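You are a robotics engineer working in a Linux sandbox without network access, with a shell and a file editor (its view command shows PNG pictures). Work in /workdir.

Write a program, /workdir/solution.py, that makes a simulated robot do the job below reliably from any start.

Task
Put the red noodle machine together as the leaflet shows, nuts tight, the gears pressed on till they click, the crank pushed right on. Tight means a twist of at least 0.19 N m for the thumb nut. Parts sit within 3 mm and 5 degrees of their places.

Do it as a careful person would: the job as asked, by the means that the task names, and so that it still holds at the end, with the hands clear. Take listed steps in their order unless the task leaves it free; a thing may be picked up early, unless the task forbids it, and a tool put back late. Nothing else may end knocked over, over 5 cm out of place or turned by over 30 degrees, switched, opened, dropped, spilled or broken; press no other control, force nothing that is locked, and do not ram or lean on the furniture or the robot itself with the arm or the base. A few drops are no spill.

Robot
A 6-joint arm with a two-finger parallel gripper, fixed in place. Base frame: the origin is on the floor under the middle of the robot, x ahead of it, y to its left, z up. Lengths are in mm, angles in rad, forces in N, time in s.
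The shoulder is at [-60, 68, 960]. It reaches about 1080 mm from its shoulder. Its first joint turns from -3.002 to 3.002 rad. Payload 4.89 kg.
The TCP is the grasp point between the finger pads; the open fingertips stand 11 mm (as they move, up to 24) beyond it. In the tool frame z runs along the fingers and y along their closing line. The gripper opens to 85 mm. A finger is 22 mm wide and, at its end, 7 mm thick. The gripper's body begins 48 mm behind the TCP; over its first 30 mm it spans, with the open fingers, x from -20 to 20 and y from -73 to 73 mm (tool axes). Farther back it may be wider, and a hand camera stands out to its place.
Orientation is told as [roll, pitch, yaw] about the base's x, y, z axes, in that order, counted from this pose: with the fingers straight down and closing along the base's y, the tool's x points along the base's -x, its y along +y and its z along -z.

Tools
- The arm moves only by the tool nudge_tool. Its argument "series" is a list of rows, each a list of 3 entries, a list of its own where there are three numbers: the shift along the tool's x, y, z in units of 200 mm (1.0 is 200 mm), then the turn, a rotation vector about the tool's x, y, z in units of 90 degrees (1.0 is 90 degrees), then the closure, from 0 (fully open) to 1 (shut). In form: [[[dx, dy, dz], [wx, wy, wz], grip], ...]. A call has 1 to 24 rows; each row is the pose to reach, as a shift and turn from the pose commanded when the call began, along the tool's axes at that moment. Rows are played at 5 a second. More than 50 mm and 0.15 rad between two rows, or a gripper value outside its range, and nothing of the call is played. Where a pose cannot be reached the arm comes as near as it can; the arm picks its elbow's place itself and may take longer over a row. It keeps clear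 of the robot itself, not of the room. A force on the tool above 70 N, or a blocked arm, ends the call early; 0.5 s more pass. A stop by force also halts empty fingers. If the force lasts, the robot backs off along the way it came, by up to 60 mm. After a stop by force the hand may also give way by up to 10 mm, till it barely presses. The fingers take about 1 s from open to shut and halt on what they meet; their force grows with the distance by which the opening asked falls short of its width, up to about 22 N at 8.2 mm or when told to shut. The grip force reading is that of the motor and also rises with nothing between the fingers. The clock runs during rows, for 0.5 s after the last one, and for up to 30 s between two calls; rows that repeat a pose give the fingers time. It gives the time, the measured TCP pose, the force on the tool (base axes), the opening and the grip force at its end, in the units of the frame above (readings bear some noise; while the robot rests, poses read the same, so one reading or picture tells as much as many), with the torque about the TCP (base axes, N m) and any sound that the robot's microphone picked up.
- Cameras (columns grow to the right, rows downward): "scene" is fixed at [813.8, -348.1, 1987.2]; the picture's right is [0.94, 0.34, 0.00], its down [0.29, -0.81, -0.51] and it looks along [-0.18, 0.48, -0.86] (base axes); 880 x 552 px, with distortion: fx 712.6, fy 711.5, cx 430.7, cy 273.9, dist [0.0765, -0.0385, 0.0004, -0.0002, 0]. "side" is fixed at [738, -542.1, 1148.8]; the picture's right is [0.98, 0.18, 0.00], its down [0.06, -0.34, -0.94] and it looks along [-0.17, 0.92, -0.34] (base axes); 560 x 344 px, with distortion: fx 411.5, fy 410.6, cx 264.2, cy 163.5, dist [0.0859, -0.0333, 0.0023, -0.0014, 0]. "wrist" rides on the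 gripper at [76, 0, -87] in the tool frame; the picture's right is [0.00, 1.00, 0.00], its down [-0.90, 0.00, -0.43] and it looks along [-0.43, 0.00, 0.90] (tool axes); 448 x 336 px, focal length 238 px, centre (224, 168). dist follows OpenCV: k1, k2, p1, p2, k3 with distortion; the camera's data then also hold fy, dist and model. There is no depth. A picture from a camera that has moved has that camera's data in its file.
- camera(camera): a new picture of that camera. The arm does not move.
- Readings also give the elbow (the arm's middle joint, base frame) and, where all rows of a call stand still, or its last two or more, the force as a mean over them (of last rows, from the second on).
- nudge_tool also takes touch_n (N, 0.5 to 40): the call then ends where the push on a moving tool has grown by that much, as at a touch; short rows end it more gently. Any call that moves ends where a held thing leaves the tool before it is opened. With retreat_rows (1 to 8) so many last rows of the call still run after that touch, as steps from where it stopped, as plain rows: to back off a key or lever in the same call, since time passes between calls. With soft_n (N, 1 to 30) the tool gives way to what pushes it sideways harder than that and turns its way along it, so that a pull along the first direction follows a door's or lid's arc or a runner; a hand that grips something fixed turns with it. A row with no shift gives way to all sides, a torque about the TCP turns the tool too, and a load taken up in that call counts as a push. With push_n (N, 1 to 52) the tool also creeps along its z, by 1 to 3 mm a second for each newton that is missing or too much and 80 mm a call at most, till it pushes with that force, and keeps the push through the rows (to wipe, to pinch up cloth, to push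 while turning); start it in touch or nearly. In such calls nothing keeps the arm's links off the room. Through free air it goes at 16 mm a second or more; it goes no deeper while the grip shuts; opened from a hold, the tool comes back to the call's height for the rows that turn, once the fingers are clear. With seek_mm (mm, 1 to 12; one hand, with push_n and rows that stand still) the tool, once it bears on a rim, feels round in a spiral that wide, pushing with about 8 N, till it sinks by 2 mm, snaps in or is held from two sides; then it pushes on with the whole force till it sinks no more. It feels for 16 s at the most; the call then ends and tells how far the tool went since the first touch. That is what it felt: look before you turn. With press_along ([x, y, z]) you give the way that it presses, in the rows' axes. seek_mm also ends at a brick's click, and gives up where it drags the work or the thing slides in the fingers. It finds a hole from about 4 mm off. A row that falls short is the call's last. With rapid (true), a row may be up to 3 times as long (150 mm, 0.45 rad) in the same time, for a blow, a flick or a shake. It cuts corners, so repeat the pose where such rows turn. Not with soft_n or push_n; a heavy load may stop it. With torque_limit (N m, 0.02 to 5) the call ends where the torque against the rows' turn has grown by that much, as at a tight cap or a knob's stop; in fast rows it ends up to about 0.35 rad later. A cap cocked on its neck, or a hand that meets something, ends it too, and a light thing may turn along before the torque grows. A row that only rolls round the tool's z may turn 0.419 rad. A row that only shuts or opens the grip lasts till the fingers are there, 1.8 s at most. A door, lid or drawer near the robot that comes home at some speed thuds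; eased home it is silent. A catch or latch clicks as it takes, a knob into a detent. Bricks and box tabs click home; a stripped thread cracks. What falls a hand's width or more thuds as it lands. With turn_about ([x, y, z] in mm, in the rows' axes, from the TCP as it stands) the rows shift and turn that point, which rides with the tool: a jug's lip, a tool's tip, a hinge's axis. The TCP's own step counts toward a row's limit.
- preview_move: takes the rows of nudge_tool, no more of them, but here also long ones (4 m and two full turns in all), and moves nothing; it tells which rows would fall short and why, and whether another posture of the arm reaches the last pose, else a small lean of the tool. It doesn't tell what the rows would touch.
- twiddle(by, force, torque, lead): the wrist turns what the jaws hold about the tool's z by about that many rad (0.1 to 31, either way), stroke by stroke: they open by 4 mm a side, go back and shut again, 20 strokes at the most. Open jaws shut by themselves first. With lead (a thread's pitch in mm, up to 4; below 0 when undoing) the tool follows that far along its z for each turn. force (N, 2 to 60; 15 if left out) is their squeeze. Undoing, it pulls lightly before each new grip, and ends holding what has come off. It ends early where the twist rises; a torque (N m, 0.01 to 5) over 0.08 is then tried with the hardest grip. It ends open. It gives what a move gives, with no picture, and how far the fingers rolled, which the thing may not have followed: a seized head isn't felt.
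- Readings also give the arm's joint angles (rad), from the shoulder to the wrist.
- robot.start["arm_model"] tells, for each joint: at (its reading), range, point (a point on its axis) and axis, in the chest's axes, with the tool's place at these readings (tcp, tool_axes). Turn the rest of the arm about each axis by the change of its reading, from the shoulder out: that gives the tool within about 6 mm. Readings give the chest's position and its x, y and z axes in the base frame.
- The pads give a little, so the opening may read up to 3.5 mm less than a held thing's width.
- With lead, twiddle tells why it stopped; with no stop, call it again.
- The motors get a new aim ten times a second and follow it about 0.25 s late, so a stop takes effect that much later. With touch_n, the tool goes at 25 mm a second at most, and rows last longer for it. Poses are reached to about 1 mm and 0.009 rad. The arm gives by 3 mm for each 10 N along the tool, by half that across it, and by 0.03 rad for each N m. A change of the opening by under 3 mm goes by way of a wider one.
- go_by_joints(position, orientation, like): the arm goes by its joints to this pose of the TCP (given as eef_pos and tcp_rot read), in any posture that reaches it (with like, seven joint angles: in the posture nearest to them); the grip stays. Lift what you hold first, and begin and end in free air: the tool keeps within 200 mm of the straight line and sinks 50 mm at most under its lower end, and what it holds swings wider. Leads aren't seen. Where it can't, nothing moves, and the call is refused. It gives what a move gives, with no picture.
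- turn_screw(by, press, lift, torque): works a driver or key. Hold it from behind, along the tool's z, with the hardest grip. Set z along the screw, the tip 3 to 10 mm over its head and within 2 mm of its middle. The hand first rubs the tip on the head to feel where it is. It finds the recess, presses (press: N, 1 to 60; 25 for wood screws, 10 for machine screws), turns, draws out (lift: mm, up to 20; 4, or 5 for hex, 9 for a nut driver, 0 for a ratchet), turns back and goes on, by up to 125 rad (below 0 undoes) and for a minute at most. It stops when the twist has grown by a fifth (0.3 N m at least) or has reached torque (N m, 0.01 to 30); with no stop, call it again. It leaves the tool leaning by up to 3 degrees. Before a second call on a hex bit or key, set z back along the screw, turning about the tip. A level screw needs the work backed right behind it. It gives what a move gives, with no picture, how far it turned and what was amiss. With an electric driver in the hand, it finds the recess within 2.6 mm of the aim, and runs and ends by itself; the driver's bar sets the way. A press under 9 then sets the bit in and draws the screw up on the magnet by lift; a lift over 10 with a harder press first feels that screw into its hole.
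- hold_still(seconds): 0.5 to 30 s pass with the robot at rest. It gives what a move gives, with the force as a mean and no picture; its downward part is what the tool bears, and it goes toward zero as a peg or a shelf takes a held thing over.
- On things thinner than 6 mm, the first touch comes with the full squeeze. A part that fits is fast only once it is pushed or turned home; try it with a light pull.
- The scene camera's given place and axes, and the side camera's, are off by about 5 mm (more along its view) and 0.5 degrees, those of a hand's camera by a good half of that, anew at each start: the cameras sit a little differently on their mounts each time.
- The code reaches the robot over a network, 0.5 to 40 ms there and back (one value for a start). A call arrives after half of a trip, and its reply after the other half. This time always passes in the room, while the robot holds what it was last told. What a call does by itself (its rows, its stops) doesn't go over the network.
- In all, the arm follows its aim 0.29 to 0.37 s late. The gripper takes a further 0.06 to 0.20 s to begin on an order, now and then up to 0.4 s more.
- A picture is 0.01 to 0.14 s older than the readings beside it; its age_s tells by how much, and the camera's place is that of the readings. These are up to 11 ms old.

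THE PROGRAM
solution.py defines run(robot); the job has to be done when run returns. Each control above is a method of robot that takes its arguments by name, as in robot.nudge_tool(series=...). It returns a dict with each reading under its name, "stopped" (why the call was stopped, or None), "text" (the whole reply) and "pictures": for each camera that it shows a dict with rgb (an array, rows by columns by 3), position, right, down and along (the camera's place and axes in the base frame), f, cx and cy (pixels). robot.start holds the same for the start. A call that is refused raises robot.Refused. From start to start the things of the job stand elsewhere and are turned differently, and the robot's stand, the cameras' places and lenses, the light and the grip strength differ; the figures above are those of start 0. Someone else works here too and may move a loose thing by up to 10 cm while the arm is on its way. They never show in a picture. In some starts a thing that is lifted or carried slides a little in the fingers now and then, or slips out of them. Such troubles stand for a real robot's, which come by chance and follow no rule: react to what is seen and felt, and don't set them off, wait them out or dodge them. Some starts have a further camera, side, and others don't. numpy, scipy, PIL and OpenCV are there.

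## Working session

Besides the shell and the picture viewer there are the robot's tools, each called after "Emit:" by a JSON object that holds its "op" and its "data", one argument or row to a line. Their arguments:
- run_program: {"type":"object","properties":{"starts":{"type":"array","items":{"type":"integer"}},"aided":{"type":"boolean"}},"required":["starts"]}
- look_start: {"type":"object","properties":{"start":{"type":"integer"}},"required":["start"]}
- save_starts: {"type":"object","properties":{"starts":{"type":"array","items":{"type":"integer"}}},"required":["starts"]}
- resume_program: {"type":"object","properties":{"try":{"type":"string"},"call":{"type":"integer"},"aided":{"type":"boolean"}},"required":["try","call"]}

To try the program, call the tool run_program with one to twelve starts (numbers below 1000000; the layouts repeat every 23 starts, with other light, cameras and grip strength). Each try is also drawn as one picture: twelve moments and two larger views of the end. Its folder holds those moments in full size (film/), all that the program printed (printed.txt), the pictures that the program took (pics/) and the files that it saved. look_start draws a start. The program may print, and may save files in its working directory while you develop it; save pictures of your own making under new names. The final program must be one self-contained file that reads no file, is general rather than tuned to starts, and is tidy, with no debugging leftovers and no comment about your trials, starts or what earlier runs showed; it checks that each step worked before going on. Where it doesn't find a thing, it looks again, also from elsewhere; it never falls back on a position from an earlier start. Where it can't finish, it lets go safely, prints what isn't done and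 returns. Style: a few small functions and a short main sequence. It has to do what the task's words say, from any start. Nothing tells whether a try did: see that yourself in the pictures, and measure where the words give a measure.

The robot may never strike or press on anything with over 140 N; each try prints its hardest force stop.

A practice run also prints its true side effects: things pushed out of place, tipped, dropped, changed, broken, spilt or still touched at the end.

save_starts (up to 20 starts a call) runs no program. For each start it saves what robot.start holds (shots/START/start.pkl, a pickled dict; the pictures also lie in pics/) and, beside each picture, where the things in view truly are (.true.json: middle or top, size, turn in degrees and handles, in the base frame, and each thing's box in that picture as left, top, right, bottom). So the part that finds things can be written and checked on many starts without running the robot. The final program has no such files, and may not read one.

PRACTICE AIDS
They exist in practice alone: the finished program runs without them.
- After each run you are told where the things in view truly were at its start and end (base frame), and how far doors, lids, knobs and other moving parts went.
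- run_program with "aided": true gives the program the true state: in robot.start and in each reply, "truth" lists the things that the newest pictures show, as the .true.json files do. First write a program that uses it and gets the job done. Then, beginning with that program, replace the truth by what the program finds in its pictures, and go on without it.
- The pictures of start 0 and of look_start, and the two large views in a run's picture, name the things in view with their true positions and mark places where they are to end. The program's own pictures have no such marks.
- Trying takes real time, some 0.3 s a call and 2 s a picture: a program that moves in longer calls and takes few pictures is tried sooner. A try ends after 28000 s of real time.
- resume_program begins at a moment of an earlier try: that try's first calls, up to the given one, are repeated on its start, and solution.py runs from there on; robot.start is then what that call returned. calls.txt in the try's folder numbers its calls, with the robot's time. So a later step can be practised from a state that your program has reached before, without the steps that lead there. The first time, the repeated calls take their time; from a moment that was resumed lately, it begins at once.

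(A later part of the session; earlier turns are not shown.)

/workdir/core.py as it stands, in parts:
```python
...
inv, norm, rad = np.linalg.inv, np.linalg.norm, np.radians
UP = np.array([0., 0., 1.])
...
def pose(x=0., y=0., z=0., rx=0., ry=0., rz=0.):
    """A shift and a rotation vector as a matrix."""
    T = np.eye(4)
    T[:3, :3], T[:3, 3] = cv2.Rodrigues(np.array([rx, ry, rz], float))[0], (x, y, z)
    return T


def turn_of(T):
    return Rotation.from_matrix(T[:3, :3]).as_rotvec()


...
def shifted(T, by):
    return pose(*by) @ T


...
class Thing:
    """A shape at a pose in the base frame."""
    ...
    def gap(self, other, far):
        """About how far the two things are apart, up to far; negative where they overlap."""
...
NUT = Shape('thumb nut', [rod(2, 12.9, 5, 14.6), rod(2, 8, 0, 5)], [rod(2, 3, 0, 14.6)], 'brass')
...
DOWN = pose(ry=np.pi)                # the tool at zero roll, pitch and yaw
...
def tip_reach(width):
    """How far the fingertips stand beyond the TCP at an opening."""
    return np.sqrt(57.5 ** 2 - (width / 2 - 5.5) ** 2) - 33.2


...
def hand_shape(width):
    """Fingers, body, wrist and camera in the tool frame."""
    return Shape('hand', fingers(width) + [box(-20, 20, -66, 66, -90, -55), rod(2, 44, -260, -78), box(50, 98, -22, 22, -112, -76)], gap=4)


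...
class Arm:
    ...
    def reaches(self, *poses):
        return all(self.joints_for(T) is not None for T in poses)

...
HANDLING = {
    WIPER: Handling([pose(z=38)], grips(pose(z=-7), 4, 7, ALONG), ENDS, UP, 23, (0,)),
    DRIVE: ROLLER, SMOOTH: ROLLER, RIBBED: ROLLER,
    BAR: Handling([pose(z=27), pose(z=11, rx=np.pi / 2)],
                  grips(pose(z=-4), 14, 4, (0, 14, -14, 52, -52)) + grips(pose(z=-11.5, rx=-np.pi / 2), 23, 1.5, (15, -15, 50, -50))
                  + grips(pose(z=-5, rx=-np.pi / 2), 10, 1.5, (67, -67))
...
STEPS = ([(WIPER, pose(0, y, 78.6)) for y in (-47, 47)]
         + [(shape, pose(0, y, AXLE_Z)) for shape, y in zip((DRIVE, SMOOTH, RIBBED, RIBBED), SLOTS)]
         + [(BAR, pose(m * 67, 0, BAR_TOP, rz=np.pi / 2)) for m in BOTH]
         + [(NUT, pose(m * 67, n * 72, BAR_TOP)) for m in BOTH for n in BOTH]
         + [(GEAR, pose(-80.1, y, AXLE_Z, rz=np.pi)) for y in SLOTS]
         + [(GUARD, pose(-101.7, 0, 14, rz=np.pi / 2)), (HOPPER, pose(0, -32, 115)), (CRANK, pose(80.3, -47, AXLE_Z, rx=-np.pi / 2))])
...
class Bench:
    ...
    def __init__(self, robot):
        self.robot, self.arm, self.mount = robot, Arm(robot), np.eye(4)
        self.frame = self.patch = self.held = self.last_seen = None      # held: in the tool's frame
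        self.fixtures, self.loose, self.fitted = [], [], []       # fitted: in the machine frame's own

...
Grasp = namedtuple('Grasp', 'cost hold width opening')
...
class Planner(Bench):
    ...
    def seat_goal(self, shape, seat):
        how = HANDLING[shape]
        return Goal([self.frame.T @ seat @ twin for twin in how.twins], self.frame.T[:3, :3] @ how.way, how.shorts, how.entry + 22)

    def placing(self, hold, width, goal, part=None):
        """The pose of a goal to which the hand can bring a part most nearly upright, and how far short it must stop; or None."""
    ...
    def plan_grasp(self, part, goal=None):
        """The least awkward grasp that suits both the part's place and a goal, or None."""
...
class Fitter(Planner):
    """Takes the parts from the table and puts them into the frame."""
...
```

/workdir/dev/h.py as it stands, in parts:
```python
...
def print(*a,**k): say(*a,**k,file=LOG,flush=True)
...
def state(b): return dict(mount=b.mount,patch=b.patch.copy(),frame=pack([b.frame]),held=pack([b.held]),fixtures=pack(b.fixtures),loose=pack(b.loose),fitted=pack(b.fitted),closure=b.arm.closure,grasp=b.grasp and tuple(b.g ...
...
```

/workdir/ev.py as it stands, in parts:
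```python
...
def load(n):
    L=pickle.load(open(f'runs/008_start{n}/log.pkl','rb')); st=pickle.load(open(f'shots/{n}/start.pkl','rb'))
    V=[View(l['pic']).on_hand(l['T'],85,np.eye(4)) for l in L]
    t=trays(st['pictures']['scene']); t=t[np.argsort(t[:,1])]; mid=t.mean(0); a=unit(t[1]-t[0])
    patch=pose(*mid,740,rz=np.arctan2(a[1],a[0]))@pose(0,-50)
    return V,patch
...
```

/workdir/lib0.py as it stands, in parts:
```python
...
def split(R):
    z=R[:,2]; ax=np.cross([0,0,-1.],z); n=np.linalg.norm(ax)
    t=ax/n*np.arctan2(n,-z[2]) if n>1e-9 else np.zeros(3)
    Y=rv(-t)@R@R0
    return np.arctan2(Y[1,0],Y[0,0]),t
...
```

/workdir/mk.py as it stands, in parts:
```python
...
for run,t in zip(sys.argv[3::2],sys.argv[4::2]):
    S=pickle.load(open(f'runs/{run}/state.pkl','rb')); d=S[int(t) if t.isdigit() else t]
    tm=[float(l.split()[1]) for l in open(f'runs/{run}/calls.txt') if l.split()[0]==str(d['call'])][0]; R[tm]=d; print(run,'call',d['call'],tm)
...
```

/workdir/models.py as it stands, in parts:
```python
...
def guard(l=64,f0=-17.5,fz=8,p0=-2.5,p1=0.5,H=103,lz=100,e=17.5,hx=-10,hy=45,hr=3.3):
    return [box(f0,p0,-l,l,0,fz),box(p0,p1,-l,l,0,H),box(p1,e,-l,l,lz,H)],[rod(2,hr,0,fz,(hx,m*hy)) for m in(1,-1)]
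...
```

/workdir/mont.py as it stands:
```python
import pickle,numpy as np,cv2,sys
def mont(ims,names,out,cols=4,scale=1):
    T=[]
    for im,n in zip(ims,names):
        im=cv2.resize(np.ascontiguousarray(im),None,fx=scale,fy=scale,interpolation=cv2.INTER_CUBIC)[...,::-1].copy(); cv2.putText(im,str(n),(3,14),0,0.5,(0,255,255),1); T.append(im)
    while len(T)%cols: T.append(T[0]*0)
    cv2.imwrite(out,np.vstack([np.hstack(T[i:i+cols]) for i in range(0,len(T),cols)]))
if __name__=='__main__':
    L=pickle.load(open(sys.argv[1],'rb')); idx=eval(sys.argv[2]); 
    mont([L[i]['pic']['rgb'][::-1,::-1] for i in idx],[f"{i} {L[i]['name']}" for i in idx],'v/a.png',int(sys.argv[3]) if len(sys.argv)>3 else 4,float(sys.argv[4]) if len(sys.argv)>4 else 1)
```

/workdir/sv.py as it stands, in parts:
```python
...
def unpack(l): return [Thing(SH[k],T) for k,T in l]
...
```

Emit:
{"op": "run_program", "data": {
  "starts": [23,25,31,34,39,40,43,45]
}}

```text
start 23: the program ran to its end; ended at 1948 s after 843 calls; force stops 0; side effects: none; picture: runs/017_start23/film.png
truly, at the start (base frame, mm): machine frame middle [575.0, 326.0, 808.0], turned -138.0 degrees; roller wiper middle [384.0, 668.0, 762.0], turned -45.0 degrees; roller wiper middle [408.0, 692.0, 762.0], turned -45.0 degrees; drive roller middle [324.0, 602.0, 764.0], turned 45.0 degrees; smooth roller middle [249.0, 544.0, 764.0], turned 45.0 degrees; ribbed roller middle [349.0, 643.0, 764.0], turned 45.0 degrees; ribbed roller middle [282.0, 577.0, 764.0], turned 45.0 degrees; bearing bar middle [935.0, 383.0, 758.0], turned -12.0 degrees; bearing bar middle [776.0, 256.0, 762.0], turned -45.0 degrees; hopper middle [580.0, 554.0, 760.0], turned 148.0 degrees; gear guard middle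 [795.0, 83.0, 795.0], turned -38.0 degrees; crank middle [941.0, 234.0, 754.0], turned 45.0 degrees; gear middle [758.0, 150.0, 765.0], turned -100.0 degrees; gear middle [789.0, 182.0, 765.0], turned -99.0 degrees; gear middle [821.0, 214.0, 765.0], turned -98.0 degrees; gear middle [853.0, 246.0, 765.0], turned -97.0 degrees
truly, at the end (base frame, mm): machine frame middle [575.0, 326.0, 808.0], turned -138.0 degrees; roller wiper middle [531.0, 349.0, 803.0], turned -138.0 degrees; roller wiper middle [595.0, 280.0, 803.0], turned -138.0 degrees; drive roller middle [528.0, 347.0, 834.0], turned -48.0 degrees; smooth roller middle [556.0, 331.0, 834.0], turned -48.0 degrees; ribbed roller middle [598.0, 284.0, 834.0], turned -48.0 degrees; ribbed roller middle [579.0, 306.0, 834.0], turned -48.0 degrees; bearing bar middle [612.0, 361.0, 857.0], turned 42.0 degrees; bearing bar middle [513.0, 270.0, 857.0], turned -138.0 degrees; hopper middle [540.0, 339.0, 874.0], turned 42.0 degrees; gear guard middle [637.0, 382.0, 805.0], turned -138.0 degrees; crank middle [447.0, 273.0, 804.0], turned 30.0 degrees; gear middle [657.0, 338.0, 834.0], turned -48.0 degrees; gear middle [595.0, 408.0, 834.0], turned 132.0 degrees; thumb nut middle [661.0, 307.0, 871.0], turned -106.0 degrees; thumb nut middle [465.0, 323.0, 871.0], turned 101.0 degrees
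cpu 139

start 25: the program ran to its end; ended at 1424 s after 731 calls; force stops 0; side effects: none; picture: runs/017_start25/film.png
truly, at the start (base frame, mm): machine frame middle [652.0, -255.0, 808.0], turned -164.0 degrees; roller wiper middle [742.0, 37.0, 762.0], turned -90.0 degrees; roller wiper middle [776.0, 36.0, 762.0], turned -90.0 degrees; drive roller middle [653.0, 32.0, 764.0], turned 0.0 degrees; smooth roller middle [559.0, 44.0, 764.0], turned 0.0 degrees; ribbed roller middle [700.0, 43.0, 764.0], turned 0.0 degrees; ribbed roller middle [606.0, 43.0, 764.0], turned 0.0 degrees; bearing bar middle [745.0, -501.0, 762.0], turned 94.0 degrees; bearing bar middle [720.0, -408.0, 758.0], turned -89.0 degrees; hopper middle [976.0, 109.0, 760.0], turned -67.0 degrees; gear guard middle [706.0, -710.0, 791.0], turned 77.0 degrees; crank middle [831.0, -650.0, 754.0], turned 0.0 degrees; gear middle [642.0, -579.0, 765.0], turned -142.0 degrees; gear middle [687.0, -579.0, 765.0], turned -143.0 degrees; gear middle [732.0, -579.0, 765.0], turned -145.0 degrees; gear middle [777.0, -579.0, 765.0], turned -141.0 degrees
truly, at the end (base frame, mm): machine frame middle [652.0, -255.0, 808.0], turned -164.0 degrees; roller wiper middle [650.0, -304.0, 803.0], turned -164.0 degrees; drive roller middle [619.0, -216.0, 834.0], turned -74.0 degrees; smooth roller middle [639.0, -240.0, 834.0], turned -74.0 degrees; ribbed roller middle [649.0, -274.0, 834.0], turned -74.0 degrees; ribbed roller middle [657.0, -302.0, 834.0], turned -74.0 degrees; bearing bar middle [572.0, -278.0, 857.0], turned 16.0 degrees; bearing bar middle [701.0, -241.0, 857.0], turned 16.0 degrees; hopper middle [976.0, 109.0, 760.0], turned -67.0 degrees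; gear guard middle [706.0, -710.0, 791.0], turned 77.0 degrees; crank middle [831.0, -650.0, 754.0], turned 0.0 degrees; gear middle [642.0, -579.0, 765.0], turned -148.0 degrees; gear middle [687.0, -579.0, 765.0], turned -149.0 degrees; gear middle [732.0, -579.0, 765.0], turned -149.0 degrees; gear middle [777.0, -579.0, 765.0], turned -139.0 degrees; thumb nut middle [560.0, -462.0, 751.0], turned 110.0 degrees
TROUBLE the thumb nut could not be put in 10
cpu 185

start 31: the program ran to its end; ended at 1952 s after 827 calls; force stops 0; side effects: none; picture: runs/017_start31/film.png
truly, at the start (base frame, mm): machine frame middle [830.0, -148.0, 808.0], turned 65.0 degrees; roller wiper middle [842.0, 151.0, 762.0], turned -94.0 degrees; roller wiper middle [876.0, 149.0, 762.0], turned -94.0 degrees; drive roller middle [753.0, 152.0, 764.0], turned -4.0 degrees; smooth roller middle [660.0, 169.0, 764.0], turned -4.0 degrees; ribbed roller middle [801.0, 161.0, 764.0], turned -4.0 degrees; ribbed roller middle [707.0, 166.0, 764.0], turned -4.0 degrees; bearing bar middle [837.0, -374.0, 762.0], turned -91.0 degrees; bearing bar middle [836.0, -418.0, 762.0], turned -91.0 degrees; hopper middle [931.0, 146.0, 764.0], turned -94.0 degrees; gear guard middle [790.0, -561.0, 795.0], turned -91.0 degrees; crank middle [934.0, -552.0, 754.0], turned -1.0 degrees; gear middle [746.0, -477.0, 765.0], turned -143.0 degrees; gear middle [791.0, -478.0, 765.0], turned -143.0 degrees; gear middle [836.0, -479.0, 765.0], turned -143.0 degrees; gear middle [881.0, -480.0, 765.0], turned -143.0 degrees
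truly, at the end (base frame, mm): machine frame middle [830.0, -148.0, 808.0], turned 65.0 degrees; roller wiper middle [880.0, -153.0, 803.0], turned -115.0 degrees; roller wiper middle [795.0, -113.0, 803.0], turned 65.0 degrees; drive roller middle [882.0, -149.0, 834.0], turned 155.0 degrees; smooth roller middle [851.0, -146.0, 834.0], turned 155.0 degrees; ribbed roller middle [819.0, -132.0, 834.0], turned 155.0 degrees; ribbed roller middle [792.0, -119.0, 834.0], turned 155.0 degrees; bearing bar middle [866.0, -73.0, 857.0], turned 65.0 degrees; bearing bar middle [810.0, -195.0, 857.0], turned 65.0 degrees; hopper middle [866.0, -147.0, 874.0], turned -115.0 degrees; gear guard middle [795.0, -225.0, 805.0], turned 65.0 degrees; crank middle [927.0, -49.0, 804.0], turned -113.0 degrees; gear middle [786.0, -204.0, 834.0], turned -25.0 degrees; gear middle [817.0, -218.0, 834.0], turned 155.0 degrees; thumb nut middle [800.0, -43.0, 871.0], turned -25.0 degrees; thumb nut middle [744.0, -165.0, 871.0], turned 131.0 degrees
cpu 95

start 34: the program ran to its end; ended at 2395 s after 1169 calls; force stops 0; side effects: none; picture: runs/017_start34/film.png
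truly, at the start (base frame, mm): machine frame middle [355.0, -630.0, 808.0], turned -29.0 degrees; roller wiper middle [582.0, -401.0, 762.0], turned -139.0 degrees; roller wiper middle [604.0, -427.0, 762.0], turned -139.0 degrees; drive roller middle [519.0, -337.0, 764.0], turned -49.0 degrees; smooth roller middle [466.0, -258.0, 764.0], turned -49.0 degrees; ribbed roller middle [559.0, -365.0, 764.0], turned -49.0 degrees; ribbed roller middle [497.0, -294.0, 764.0], turned -49.0 degrees; bearing bar middle [216.0, -745.0, 762.0], turned -135.0 degrees; bearing bar middle [286.0, -875.0, 761.0], turned -127.0 degrees; hopper middle [640.0, -468.0, 764.0], turned -139.0 degrees; gear guard middle [142.0, -748.0, 795.0], turned -142.0 degrees; crank middle [163.0, -941.0, 754.0], turned -45.0 degrees; gear middle [79.0, -757.0, 765.0], turned -47.0 degrees; gear middle [111.0, -789.0, 765.0], turned -48.0 degrees; gear middle [143.0, -821.0, 765.0], turned -49.0 degrees; gear middle [175.0, -853.0, 765.0], turned -50.0 degrees
truly, at the end (base frame, mm): machine frame middle [355.0, -630.0, 808.0], turned -29.0 degrees; roller wiper middle [347.0, -679.0, 803.0], turned -28.0 degrees; roller wiper middle [393.0, -597.0, 803.0], turned -29.0 degrees; drive roller middle [351.0, -682.0, 834.0], turned 61.0 degrees; smooth roller middle [356.0, -650.0, 834.0], turned 61.0 degrees; ribbed roller middle [387.0, -594.0, 834.0], turned 61.0 degrees; ribbed roller middle [372.0, -621.0, 834.0], turned 61.0 degrees; bearing bar middle [311.0, -606.0, 857.0], turned -29.0 degrees; bearing bar middle [428.0, -670.0, 857.0], turned 151.0 degrees; hopper middle [355.0, -666.0, 874.0], turned 151.0 degrees; gear guard middle [281.0, -590.0, 805.0], turned -29.0 degrees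; crank middle [441.0, -756.0, 750.0], turned 70.0 degrees; gear middle [318.0, -556.0, 834.0], turned 61.0 degrees; gear middle [303.0, -583.0, 834.0], turned 62.0 degrees; gear middle [286.0, -613.0, 834.0], turned 61.0 degrees; gear middle [272.0, -638.0, 834.0], turned 61.0 degrees
TROUBLE the crank could not be put in 18
cpu 128

start 39: the program ran to its end; ended at 1526 s after 721 calls; force stops 0; side effects: none; picture: runs/017_start39/film.png
truly, at the start (base frame, mm): machine frame middle [684.0, 308.0, 808.0], turned -59.0 degrees; roller wiper middle [522.0, 552.0, 762.0], turned -46.0 degrees; roller wiper middle [546.0, 576.0, 762.0], turned -46.0 degrees; drive roller middle [461.0, 486.0, 764.0], turned 44.0 degrees; smooth roller middle [386.0, 429.0, 764.0], turned 44.0 degrees; ribbed roller middle [487.0, 527.0, 764.0], turned 44.0 degrees; ribbed roller middle [420.0, 462.0, 764.0], turned 44.0 degrees; bearing bar middle [897.0, 235.0, 762.0], turned -37.0 degrees; bearing bar middle [728.0, 120.0, 758.0], turned -43.0 degrees; hopper middle [585.0, 614.0, 764.0], turned -46.0 degrees; gear guard middle [955.0, 18.0, 795.0], turned -45.0 degrees; crank middle [1047.0, 128.0, 754.0], turned 45.0 degrees; gear middle [864.0, 44.0, 765.0], turned -24.0 degrees; gear middle [895.0, 76.0, 765.0], turned -27.0 degrees; gear middle [927.0, 108.0, 765.0], turned -31.0 degrees; gear middle [959.0, 140.0, 765.0], turned -32.0 degrees
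truly, at the end (base frame, mm): machine frame middle [684.0, 308.0, 808.0], turned -59.0 degrees; roller wiper middle [653.0, 270.0, 803.0], turned 121.0 degrees; roller wiper middle [733.0, 319.0, 803.0], turned 121.0 degrees; drive roller middle [655.0, 266.0, 834.0], turned 31.0 degrees; smooth roller middle [675.0, 291.0, 834.0], turned 31.0 degrees; ribbed roller middle [703.0, 308.0, 834.0], turned 31.0 degrees; ribbed roller middle [729.0, 324.0, 834.0], turned -149.0 degrees; bearing bar middle [726.0, 237.0, 857.0], turned 121.0 degrees; bearing bar middle [658.0, 351.0, 857.0], turned 121.0 degrees; hopper middle [586.0, 615.0, 764.0], turned -46.0 degrees; gear guard middle [955.0, 18.0, 795.0], turned -45.0 degrees; crank middle [1047.0, 128.0, 754.0], turned 45.0 degrees; gear middle [864.0, 44.0, 765.0], turned -38.0 degrees; gear middle [895.0, 76.0, 765.0], turned -39.0 degrees; gear middle [927.0, 108.0, 765.0], turned -39.0 degrees; gear middle [959.0, 140.0, 765.0], turned -38.0 degrees
TROUBLE the thumb nut could not be put in 11
cpu 110

start 40: the program ran to its end; ended at 2510 s after 1235 calls; force stops 0; side effects: none; picture: runs/017_start40/film.png
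truly, at the start (base frame, mm): machine frame middle [748.0, -267.0, 808.0], turned -110.0 degrees; roller wiper middle [804.0, 58.0, 762.0], turned -92.0 degrees; roller wiper middle [838.0, 57.0, 762.0], turned -92.0 degrees; drive roller middle [715.0, 56.0, 764.0], turned -2.0 degrees; smooth roller middle [621.0, 71.0, 764.0], turned -2.0 degrees; ribbed roller middle [762.0, 66.0, 764.0], turned -2.0 degrees; ribbed roller middle [668.0, 69.0, 764.0], turned -2.0 degrees; bearing bar middle [794.0, -413.0, 747.0], turned 86.0 degrees; bearing bar middle [578.0, -461.0, 758.0], turned -10.0 degrees; hopper middle [886.0, -1.0, 764.0], turned 89.0 degrees; gear guard middle [738.0, -662.0, 795.0], turned -90.0 degrees; crank middle [881.0, -650.0, 754.0], turned 0.0 degrees; gear middle [692.0, -579.0, 765.0], turned -144.0 degrees; gear middle [737.0, -579.0, 765.0], turned -136.0 degrees; gear middle [782.0, -579.0, 765.0], turned -135.0 degrees; gear middle [827.0, -579.0, 765.0], turned -134.0 degrees
truly, at the end (base frame, mm): machine frame middle [748.0, -267.0, 808.0], turned -110.0 degrees; roller wiper middle [698.0, -266.0, 803.0], turned 70.0 degrees; roller wiper middle [787.0, -299.0, 803.0], turned -110.0 degrees; drive roller middle [697.0, -269.0, 834.0], turned -20.0 degrees; smooth roller middle [729.0, -270.0, 834.0], turned -20.0 degrees; ribbed roller middle [761.0, -282.0, 834.0], turned -20.0 degrees; ribbed roller middle [789.0, -292.0, 834.0], turned -20.0 degrees; bearing bar middle [766.0, -219.0, 857.0], turned 70.0 degrees; bearing bar middle [719.0, -344.0, 857.0], turned 70.0 degrees; hopper middle [712.0, -271.0, 874.0], turned 70.0 degrees; gear guard middle [778.0, -188.0, 805.0], turned -110.0 degrees; crank middle [627.0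, -320.0, 750.0], turned -103.0 degrees; gear middle [756.0, -196.0, 834.0], turned -20.0 degrees; gear middle [729.0, -184.0, 834.0], turned 160.0 degrees; gear middle [817.0, -218.0, 834.0], turned -20.0 degrees; gear middle [788.0, -207.0, 834.0], turned -20.0 degrees
TROUBLE the crank could not be put in 18
cpu 186

start 43: the program ran to its end; ended at 1759 s after 825 calls; force stops 0; side effects: none; picture: runs/017_start43/film.png
truly, at the start (base frame, mm): machine frame middle [764.0, -63.0, 808.0], turned -4.0 degrees; roller wiper middle [752.0, 202.0, 762.0], turned -87.0 degrees; roller wiper middle [786.0, 204.0, 762.0], turned -87.0 degrees; drive roller middle [663.0, 192.0, 764.0], turned 3.0 degrees; smooth roller middle [569.0, 198.0, 764.0], turned 3.0 degrees; ribbed roller middle [709.0, 206.0, 764.0], turned 3.0 degrees; ribbed roller middle [616.0, 201.0, 764.0], turned 3.0 degrees; bearing bar middle [599.0, -104.0, 758.0], turned -5.0 degrees; bearing bar middle [796.0, -266.0, 760.0], turned -147.0 degrees; hopper middle [1023.0, 171.0, 760.0], turned -103.0 degrees; gear guard middle [688.0, -512.0, 795.0], turned -90.0 degrees; crank middle [831.0, -500.0, 754.0], turned 0.0 degrees; gear middle [642.0, -429.0, 765.0], turned -148.0 degrees; gear middle [687.0, -429.0, 765.0], turned -151.0 degrees; gear middle [732.0, -429.0, 765.0], turned -151.0 degrees; gear middle [777.0, -429.0, 765.0], turned -152.0 degrees
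truly, at the end (base frame, mm): machine frame middle [764.0, -63.0, 808.0], turned -4.0 degrees; roller wiper middle [778.0, -111.0, 803.0], turned -4.0 degrees; roller wiper middle [784.0, -17.0, 803.0], turned 176.0 degrees; drive roller middle [782.0, -112.0, 834.0], turned 86.0 degrees; smooth roller middle [772.0, -81.0, 834.0], turned 86.0 degrees; ribbed roller middle [774.0, -47.0, 834.0], turned 86.0 degrees; ribbed roller middle [776.0, -17.0, 834.0], turned 86.0 degrees; bearing bar middle [848.0, -68.0, 857.0], turned 176.0 degrees; bearing bar middle [713.0, -59.0, 857.0], turned -4.0 degrees; hopper middle [1023.0, 171.0, 760.0], turned -103.0 degrees; gear guard middle [689.0, -514.0, 795.0], turned -91.0 degrees; crank middle [832.0, -504.0, 754.0], turned -1.0 degrees; gear middle [644.0, -430.0, 765.0], turned -163.0 degrees; gear middle [689.0, -431.0, 765.0], turned -145.0 degrees; gear middle [734.0, -432.0, 765.0], turned -168.0 degrees; gear middle [779.0, -432.0, 765.0], turned -170.0 degrees
TROUBLE the thumb nut could not be put in 11
cpu 191

start 45: the program ran to its end; ended at 2170 s after 1052 calls; force stops 0; side effects: none; picture: runs/017_start45/film.png
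truly, at the start (base frame, mm): machine frame middle [463.0, 348.0, 808.0], turned -129.0 degrees; roller wiper middle [373.0, 600.0, 762.0], turned -45.0 degrees; roller wiper middle [397.0, 623.0, 762.0], turned -45.0 degrees; drive roller middle [312.0, 533.0, 764.0], turned 45.0 degrees; smooth roller middle [238.0, 475.0, 764.0], turned 45.0 degrees; ribbed roller middle [338.0, 574.0, 764.0], turned 45.0 degrees; ribbed roller middle [271.0, 508.0, 764.0], turned 45.0 degrees; bearing bar middle [764.0, 350.0, 761.0], turned 47.0 degrees; bearing bar middle [891.0, 1.0, 758.0], turned 126.0 degrees; hopper middle [529.0, 811.0, 760.0], turned -65.0 degrees; gear guard middle [998.0, 354.0, 791.0], turned 65.0 degrees; crank middle [906.0, 199.0, 754.0], turned 45.0 degrees; gear middle [722.0, 115.0, 765.0], turned -98.0 degrees; gear middle [754.0, 147.0, 765.0], turned -98.0 degrees; gear middle [786.0, 179.0, 765.0], turned -98.0 degrees; gear middle [818.0, 210.0, 765.0], turned -98.0 degrees
truly, at the end (base frame, mm): machine frame middle [463.0, 348.0, 808.0], turned -129.0 degrees; roller wiper middle [417.0, 366.0, 803.0], turned 51.0 degrees; roller wiper middle [490.0, 306.0, 803.0], turned -129.0 degrees; drive roller middle [413.0, 361.0, 834.0], turned -39.0 degrees; smooth roller middle [443.0, 351.0, 834.0], turned -39.0 degrees; ribbed roller middle [493.0, 311.0, 834.0], turned -39.0 degrees; ribbed roller middle [470.0, 330.0, 834.0], turned -39.0 degrees; bearing bar middle [411.0, 283.0, 857.0], turned -129.0 degrees; bearing bar middle [495.0, 388.0, 857.0], turned -129.0 degrees; hopper middle [529.0, 811.0, 760.0], turned -65.0 degrees; gear guard middle [1001.0, 361.0, 791.0], turned 59.0 degrees; crank middle [906.0, 199.0, 754.0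], turned 45.0 degrees; gear middle [543.0, 372.0, 834.0], turned -39.0 degrees; gear middle [519.0, 391.0, 834.0], turned 141.0 degrees; gear middle [493.0, 413.0, 834.0], turned -39.0 degrees; gear middle [470.0, 431.0, 834.0], turned 140.0 degrees
TROUBLE the guard could not be put in 16
cpu 167
```

```bash
cd /workdir
for n in 23 25 31 34 39 40 43 45; do echo "--- $n"; grep -nE "trying again|TROUBLE|MOVE|FRAME|heard" runs/017_start$n/log.txt | grep -v snap | cut -c1-130 | head -16; done
```

```text
--- 23
27:there is no good way to grip the drive roller; trying again
256:the fingers met something at the hopper; trying again
258:the hopper is not where it was; trying again
279:  FRAME anew [-0.3  0.7  0.5 -0.   0.3  0. ] 0.54
--- 25
27:there is no good way to grip the drive roller; trying again
147:there is no good way to grip the thumb nut; trying again
148:there is no good way to grip the thumb nut; trying again
149:there is no good way to grip the thumb nut; trying again
150:there is no good way to grip the thumb nut; trying again
151:there is no good way to grip the thumb nut; trying again
152:there is no good way to grip the thumb nut; trying again
153:TROUBLE the thumb nut could not be put in
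--- 31
256:  MOVE crank [ 905. -517.  755.    0.    0.  -91.] [641. 358. 750.   0.   0.   1.]
269:  FRAME anew [-0.7  0.3 -0.   0.2  0.1  0.3] 0.46
--- 34
179:  MOVE guard [ 143. -748.  744.    0.   -0.  -52.] [ 200. -521.  740.    0.    0.   46.]
235:  FRAME anew [-0.5 -1.4 -0.2 -0.  -0.1 -0.1] 0.55
286:the crank is not in its seat; trying again
288:the crank is not where it was; trying again
290:the crank is not where it was; trying again
292:the crank is not where it was; trying again
294:the crank is not where it was; trying again
296:the crank is not where it was; trying again
297:TROUBLE the crank could not be put in
--- 39
160:there is no good way to grip the thumb nut; trying again
161:there is no good way to grip the thumb nut; trying again
162:there is no good way to grip the thumb nut; trying again
163:there is no good way to grip the thumb nut; trying again
164:there is no good way to grip the thumb nut; trying again
165:there is no good way to grip the thumb nut; trying again
166:TROUBLE the thumb nut could not be put in
--- 40
90:  MOVE bar [ 794. -406.  747.    4.  121.  129.] [681. 259. 747.  90.   0.   0.]
96:  MOVE bar [681. 259. 747.  90.   0.   0.] [ 690.  330.  763.   -0.   -0. -180.]
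173:  MOVE guard [ 738. -662.  744.   -0.    0.   -0.] [ 661.  269.  740.   -0.   -0. -180.]
186:  FRAME anew [-0.4 -0.9 -0.1 -0.1 -0.2 -0.8] 0.55
280:  MOVE crank [ 852. -615.  754.   -1.    0.  -90.] [601. 259. 750.   0.   0.   0.]
282:the crank cannot be gripped as it lies; trying again
283:there is no good way to grip the crank; trying again
284:  MOVE crank [ 851. -614.  754.    0.   -0.  -90.] [601. 259. 750.   0.   0.   0.]
307:the crank is not in its seat; trying again
311:the fingers met something at the crank; trying again
315:the fingers met something at the crank; trying again
319:the fingers met something at the crank; trying again
320:TROUBLE the crank could not be put in
--- 43
40:the smooth roller cannot be gripped as it lies; trying again
41:there is no good way to grip the smooth roller; trying again
144:there is no good way to grip the thumb nut; trying again
164:there is no good way to grip the thumb nut; trying again
165:there is no good way to grip the thumb nut; trying again
166:there is no good way to grip the thumb nut; trying again
167:there is no good way to grip the thumb nut; trying again
168:there is no good way to grip the thumb nut; trying again
169:there is no good way to grip the thumb nut; trying again
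170:TROUBLE the thumb nut could not be put in
--- 45
40:there is no good way to grip the smooth roller; trying again
131:  FRAME anew [-2.   0.6  0.4  0.1  0.1 -1.3] 0.41
238:  MOVE guard [999. 356. 739.  -0.  -2. 155.] [ 139.  656.  740.   -0.   -0. -132.]
242:the fingers did not close on the guard; trying again
243:  MOVE guard [998. 354. 739.  -0.  -0. 155.] [ 139.  656.  740.   -0.   -0. -132.]
247:the fingers did not close on the guard; trying again
248:  MOVE guard [998. 355. 740.  -0.  -0. 154.] [ 139.  656.  740.   -0.   -0. -132.]
252:the fingers did not close on the guard; trying again
253:  MOVE guard [999. 356. 740.  -0.  -0. 153.] [ 139.  656.  740.   -0.   -0. -132.]
257:the fingers did not close on the guard; trying again
258:  MOVE guard [999. 357. 740.  -0.  -1. 152.] [ 139.  656.  740.   -0.   -0. -132.]
262:the fingers did not close on the guard; trying again
263:  MOVE guard [999. 357. 740.  -0.  -0. 151.] [ 139.  656.  740.   -0.   -0. -132.]
267:the fingers did not close on the guard; trying again
268:TROUBLE the guard could not be put in
```

```bash
cd /workdir && echo 34; sed -n 268,289p runs/017_start34/log.txt | cut -c1-170; echo 40; sed -n 291,312p runs/017_start40/log.txt | cut -c1-170; echo 23; sed -n 266,283p runs/017_start23/log.txt | cut -c1-170;  echo 31; sed -n 268,282p runs/017_start31/log.txt | cut -c1-170
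```

```text
34
== 18 call 791 cpu 84
   confirm crank [-0.8  1.5 -0.5] z 13.1 0.58 0.62 [0.1 0.  0. ]
  take crank tilt 1 cost 0.04 (20, 34)
   confirm crank [0.1 0.  0.1] z 14.0 0.56 0.69 [ 0.1 -0.1  0. ]
   #808 held [-0.1 -0.1 -0.1 -0.  -0.   0.1] 21 [-0.5 -0.1  0.2 -0.  -0.3  0.1] 28 w20.2
== 18h call 808 cpu 85
   #812 held [-0.1  0.  -0.1 -0.   0.   0. ] 18 [-0.2  0.  -0.1 -0.   0.   0. ] 25 w20.2
      frame [-0.4  0.  -0.2] 0.31
   #815 held [-0.   0.  -0.  -0.   0.   0.1] 21 [-0.4  0.   0.2 -0.  -0.1  0.1] 22 w20.2
  at crank [ 8.   0.2  0.2 -0.1  0.1  0.1] tilt 29 short 10
  pushed [ 8.   0.2  0.2 -0.1  0.1  0.1] [1.0, 0.0, -1.1] [0.0, 0.05, 0.01]
  home 4 [-4.   0.3 -0.6] [ 4.7 -0.1  0.1] 
  home 8 [-4.1  0.6 -0.5] [ 8.2  0.6 -0.7] 
  home 14 [-4.3  1.1 -0.1] [13.9 -0.   0.1] 
  home 18 [-4.5  1.5 -0.2] [17.9 -0.7  0.8] 
  inspect 1 [-2.   1.2 -1. ] 0.19
      frame [-0.1  0.7 -0.4] 0.67
  inspect 4 [-1.1  2.6 -0.2] 0.20
the crank is not in its seat; trying again
   confirm crank [-3.  -6.6  0.9] z 9.2 0.05 0.09 [-2.7 -2.8 -0. ]
the crank is not where it was; trying again
   confirm crank [-1.4 -4.4  1.5] z 11.9 0.14 0.11 [ 1.  -0.1  0. ]
40
  take crank tilt 0 cost 0.03 (20, 34)
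   confirm crank [0. 0. 0.] z 10.0 0.61 0.75 [ 0.2 -0.1  0. ]
   #1103 held [-0.  -0.2 -0.  -0.   0.   0. ] 36 [-0.1 -0.2  0.  -0.   0.1  0. ] 36 w20.1
== 18h call 1103 cpu 170
   #1107 held [-0.1 -0.1 -0.1 -0.1 -0.   0.1] 17 [-0.7 -0.1  0.2 -0.1 -0.4  0.2] 33 w20.1
      frame [-0.5 -0.8 -0.3] 0.35
   #1110 held [-0.1 -0.1 -0.1 -0.1 -0.   0.1] 18 [-0.4 -0.1 -0.1 -0.1 -0.3  0.1] 34 w20.1
  at crank [10.3 -0.7  0.9  0.1  0.   0.2] tilt 30 short 10
  pushed [10.3 -0.7  0.9  0.1  0.   0.2] [-0.7, -0.2, -2.6] [0.07, -0.01, -0.05]
  home 4 [-4.6  1.  -0.1] [ 3.6  0.6 -0. ] 
  home 8 [-4.7  1.1 -0.1] [7.7 0.3 1. ] 
  home 14 [-4.8  1.  -0. ] [12.5  0.3  0. ] 
  home 18 [-5.  1. -0.] [18.3  0.5 -0.8] 
  inspect 1 [-1.3  0.4 -0.5] 0.07
      frame [-0.2 -0.1 -0.1] 0.44
  inspect 4 [-1.7  2.8  1.7] 0.12
the crank is not in its seat; trying again
   confirm crank [ 0.6 -0.1  0.3] z 10.0 0.49 0.54 [0.1 0.1 0. ]
  take crank tilt 0 cost 0.03 (20, 34)
   #1208 nudge_tool {'touch_n': 6} F [ 0.8 -0.8 -0.1] w 34.4 |  stopped in row 5: 
the fingers met something at the crank; trying again
   confirm crank [ 0.1  0.1 -0. ] z 10.0 0.55 0.60 [0. 0. 0.]
23
   #778 held [ 0.  -0.1  0.  -0.   0.   0. ] 139 [ 0.2 -0.1  0.1 -0.  -0.2  0. ] 141 w47.6
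   #781 nudge_tool {'touch_n': 5} F [ 1.   0.8 -0.9] w 47.6 |  stopped in row 9: 
  at hopper [ 0.1 -0.8 -1.   0.1  0.2  0.2] tilt 1 short 0
  pushed [ 0.1 -0.8 -1.3  0.1  0.2  0.2] [2.9, 0.9, 7.7] [-0.21, 0.19, 0.08]
  inspect 1 [ 0.4 -1.  -0.3] 0.63
== 18 call 786 cpu 132
   confirm crank [-0.6 -0.3  0.8] z 14.0 0.56 0.62 [-0.  -0.1  0. ]
  take crank tilt 1 cost 0.04 (20, 34)
   confirm crank [-0. -0. -0.] z 14.0 0.57 0.63 [ 0.  0. -0.]
   #803 held [-0.1 -0.  -0.1 -0.  -0.   0.1] 18 [-0.6 -0.   0.3  0.  -0.1  0. ] 25 w20.1
== 18h call 803 cpu 133
   #807 held [-0.1  0.  -0.   0.   0.   0. ] 21 [-0.2  0.  -0.1  0.   0.5  0. ] 27 w20.1
      frame [ 0.1 -0.5 -0.1] 0.20
  FRAME anew [-0.3  0.7  0.5 -0.   0.3  0. ] 0.54
   #825 held [-0. -0. -0.  0. -0.  0.] -5 [-0.6  0.  -0.3  0.   3.5  0. ] 8 w19.7
  at crank [ 7.9  0.2 -0.6 -0.5  0.1  0. ] tilt 30 short 10
  pushed [ 7.9  0.2 -0.6 -0.5  0.1  0. ] [-0.8, 0.5, 0.1] [0.01, 0.04, 0.03]
   #834 nudge_tool {'touch_n': 4} F [-0.9 -1.5 -0.2] w 0.0 |  stopped in row 11: 
31
      frame [ 1.  -0.4 -0.3] 0.13
  FRAME anew [-0.7  0.3 -0.   0.2  0.1  0.3] 0.46
   #809 held [ 0.  -0.1  0.  -0.  -0.   0.1] 16 [-0.3 -0.1  0.4 -0.   0.1  0.1] 17 w20.0
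  at crank [ 9.4 -0.2  0.5 -0.1  0.3 -0.2] tilt 30 short 10
  pushed [ 9.4 -0.2  0.5 -0.1  0.3 -0.2] [0.3, 0.7, 1.8] [-0.03, -0.02, 0.01]
   #818 nudge_tool {'touch_n': 4} F [0.9 0.6 0. ] w 0.2 |  stopped in row 12: 
  home 4 [0.2 0.9 0.2] [3.9 0.5 2.6] 
  home 8 [0.1 1.4 0.3] [8.4 1.1 2.7] 
  home 14 [-0.1  1.4  0.5] [14.   0.6  2.3] 
  home 18 [-0.3  1.7  0.6] [18.3 -0.3  2.1] 
  inspect 1 [-0.3  0.3  0.8] 0.49
== 19 call 826 cpu 95
```

```bash
cd /workdir && cat > lb.py <<'E'
"""load a bench from a run's marked state"""
from sv import *
import core
core.print=lambda *a,**k:None
np.set_printoptions(precision=1,suppress=True,linewidth=170)
def d6(T): return np.r_[T[:3,3],np.degrees(turn_of(T))]
core.d6=d6; core.CALLS=[0]
class R: pass
def lb(run,tag):
    n=int(run.split('start')[1]); r=R(); r.start=pickle.load(open(f'shots/{n%23}/start.pkl','rb'))
    b=Fitter(r); d=pickle.load(open(f'runs/{run}/state.pkl','rb'))[tag] if not isinstance(tag,dict) else tag
    b.mount,b.patch=d['mount'],d['patch']; b.frame=unpack(d['frame'])[0]; b.held=(unpack(d['held'])+[None])[0]
    b.fixtures,b.loose,b.fitted=(unpack(d[k]) for k in('fixtures','loose','fitted')); b.grasp=d.get('grasp') and Grasp(*d['grasp'])
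    return b
def rep(b,tool,w):
    h=Thing(hand_shape(round(w)),tool)
    return [int(b.arm.reaches(T)) for T in (tool,tool@pose(z=-45),shifted(tool,UP*35))],[(t.shape.name,round(float(h.gap(t,3)),1)) for t in b.things if h.gap(t,3)<3],round(float(h.bottom-b.table),1)
E
cat > t24.py <<'E'
from lb import *
for run,k in (('017_start25',10),('017_start39',11),('017_start43',11)):
    b=lb(run,k); goal=b.seat_goal(*STEPS[k])
    for p in [t for t in b.loose if t.shape is NUT]:
        print(run,d6(inv(b.patch)@p.T),'%.0f'%norm(p.T[:2,3]-(60,0)),'pick',bool(b.plan_grasp(p)),[(t.shape.name,round(float(p.gap(t,20)),1)) for t in b.things if t is not p and p.gap(t,20)<20])
        g=[g for g in HANDLING[NUT].grips if g.cost==0][0]
        print('  seat',bool(b.placing(g.holds[0],g.width,goal)),[rep(b,p.T@h,25.8+6.4)[1:] for h in g.holds[::3]])
for run,k in (('017_start23',2),('017_start43',3),('017_start45',3)):
    b=lb(run,k); p=[t for t in b.loose if t.shape is STEPS[k][0]][0]
    print([(t.shape.name[:3],d6(inv(p.T)@t.T)[[1,2,5]]) for t in b.loose if 'roller' in t.shape.name],rep(b,p.T@DOWN@pose(z=6-tip_reach(28.2)),28.2+6.4))
E
python3 t24.py | cut -c1-420
```

```text
017_start25 [-379.9  151.5    5.1   -1.9    3.1 -157.9] 818 pick False [('tray', -1.9)]
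  seat True [([('tray', -2.4)], 10.5), ([('tray', -2.1)], 10.5), ([('tray', -3.2)], 10.8), ([('tray', -2.9)], 10.7)]
017_start25 [-194.1  146.7    3.8   -0.    -2.4  137.9] 680 pick False [('tray', -2.0)]
  seat True [([('tray', -2.6)], 9.5), ([('tray', -0.1)], 9.5), ([('tray', -3.2)], 9.7), ([('tray', -2.4)], 9.7)]
017_start39 [-384.7  154.4    4.8   -0.4    3.1  -72.4] 804 pick False [('tray', -2.6)]
  seat True [([('tray', -2.6)], 10.0), ([('guard', -1.0), ('tray', -2.2)], 10.7), ([('guard', 1.7), ('tray', -1.8)], 10.0), ([('guard', 2.8), ('tray', -2.4)], 10.1)]
017_start43 [-416.8  133.6    5.1    2.    -1.3  129.9] 739 pick False [('tray', -1.9)]
  seat True [([('guard', 1.7), ('tray', -3.0)], 11.2), ([('guard', -17.2), ('tray', -1.6)], 10.8), ([('guard', -5.0), ('tray', -2.6)], 10.8), ([('tray', 1.1)], 10.9)]
[('dri', array([-0.,  0.,  0.])), ('smo', array([-93.8,   7.1,   0. ])), ('rib', array([46.9, -3.4,  0. ])), ('rib', array([-47. ,   3.6,  -0.1]))] ([1, 1, 1], [('ribbed roller', 1.2)], 17.4)
[('smo', array([-0.,  0.,  0.])), ('rib', array([46.9, -0.3,  0.3])), ('rib', array([140.9,  -1.7,   0.2]))] ([1, 1, 1], [('ribbed roller', 2.1), ('tray', 0.8)], 19.5)
[('smo', array([-0., -0.,  0.])), ('rib', array([141. ,   2.3,  -0. ])), ('rib', array([46.6,  0.1, -0.1]))] ([1, 1, 1], [('ribbed roller', 1.6), ('tray', 0.4)], 17.9)
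```

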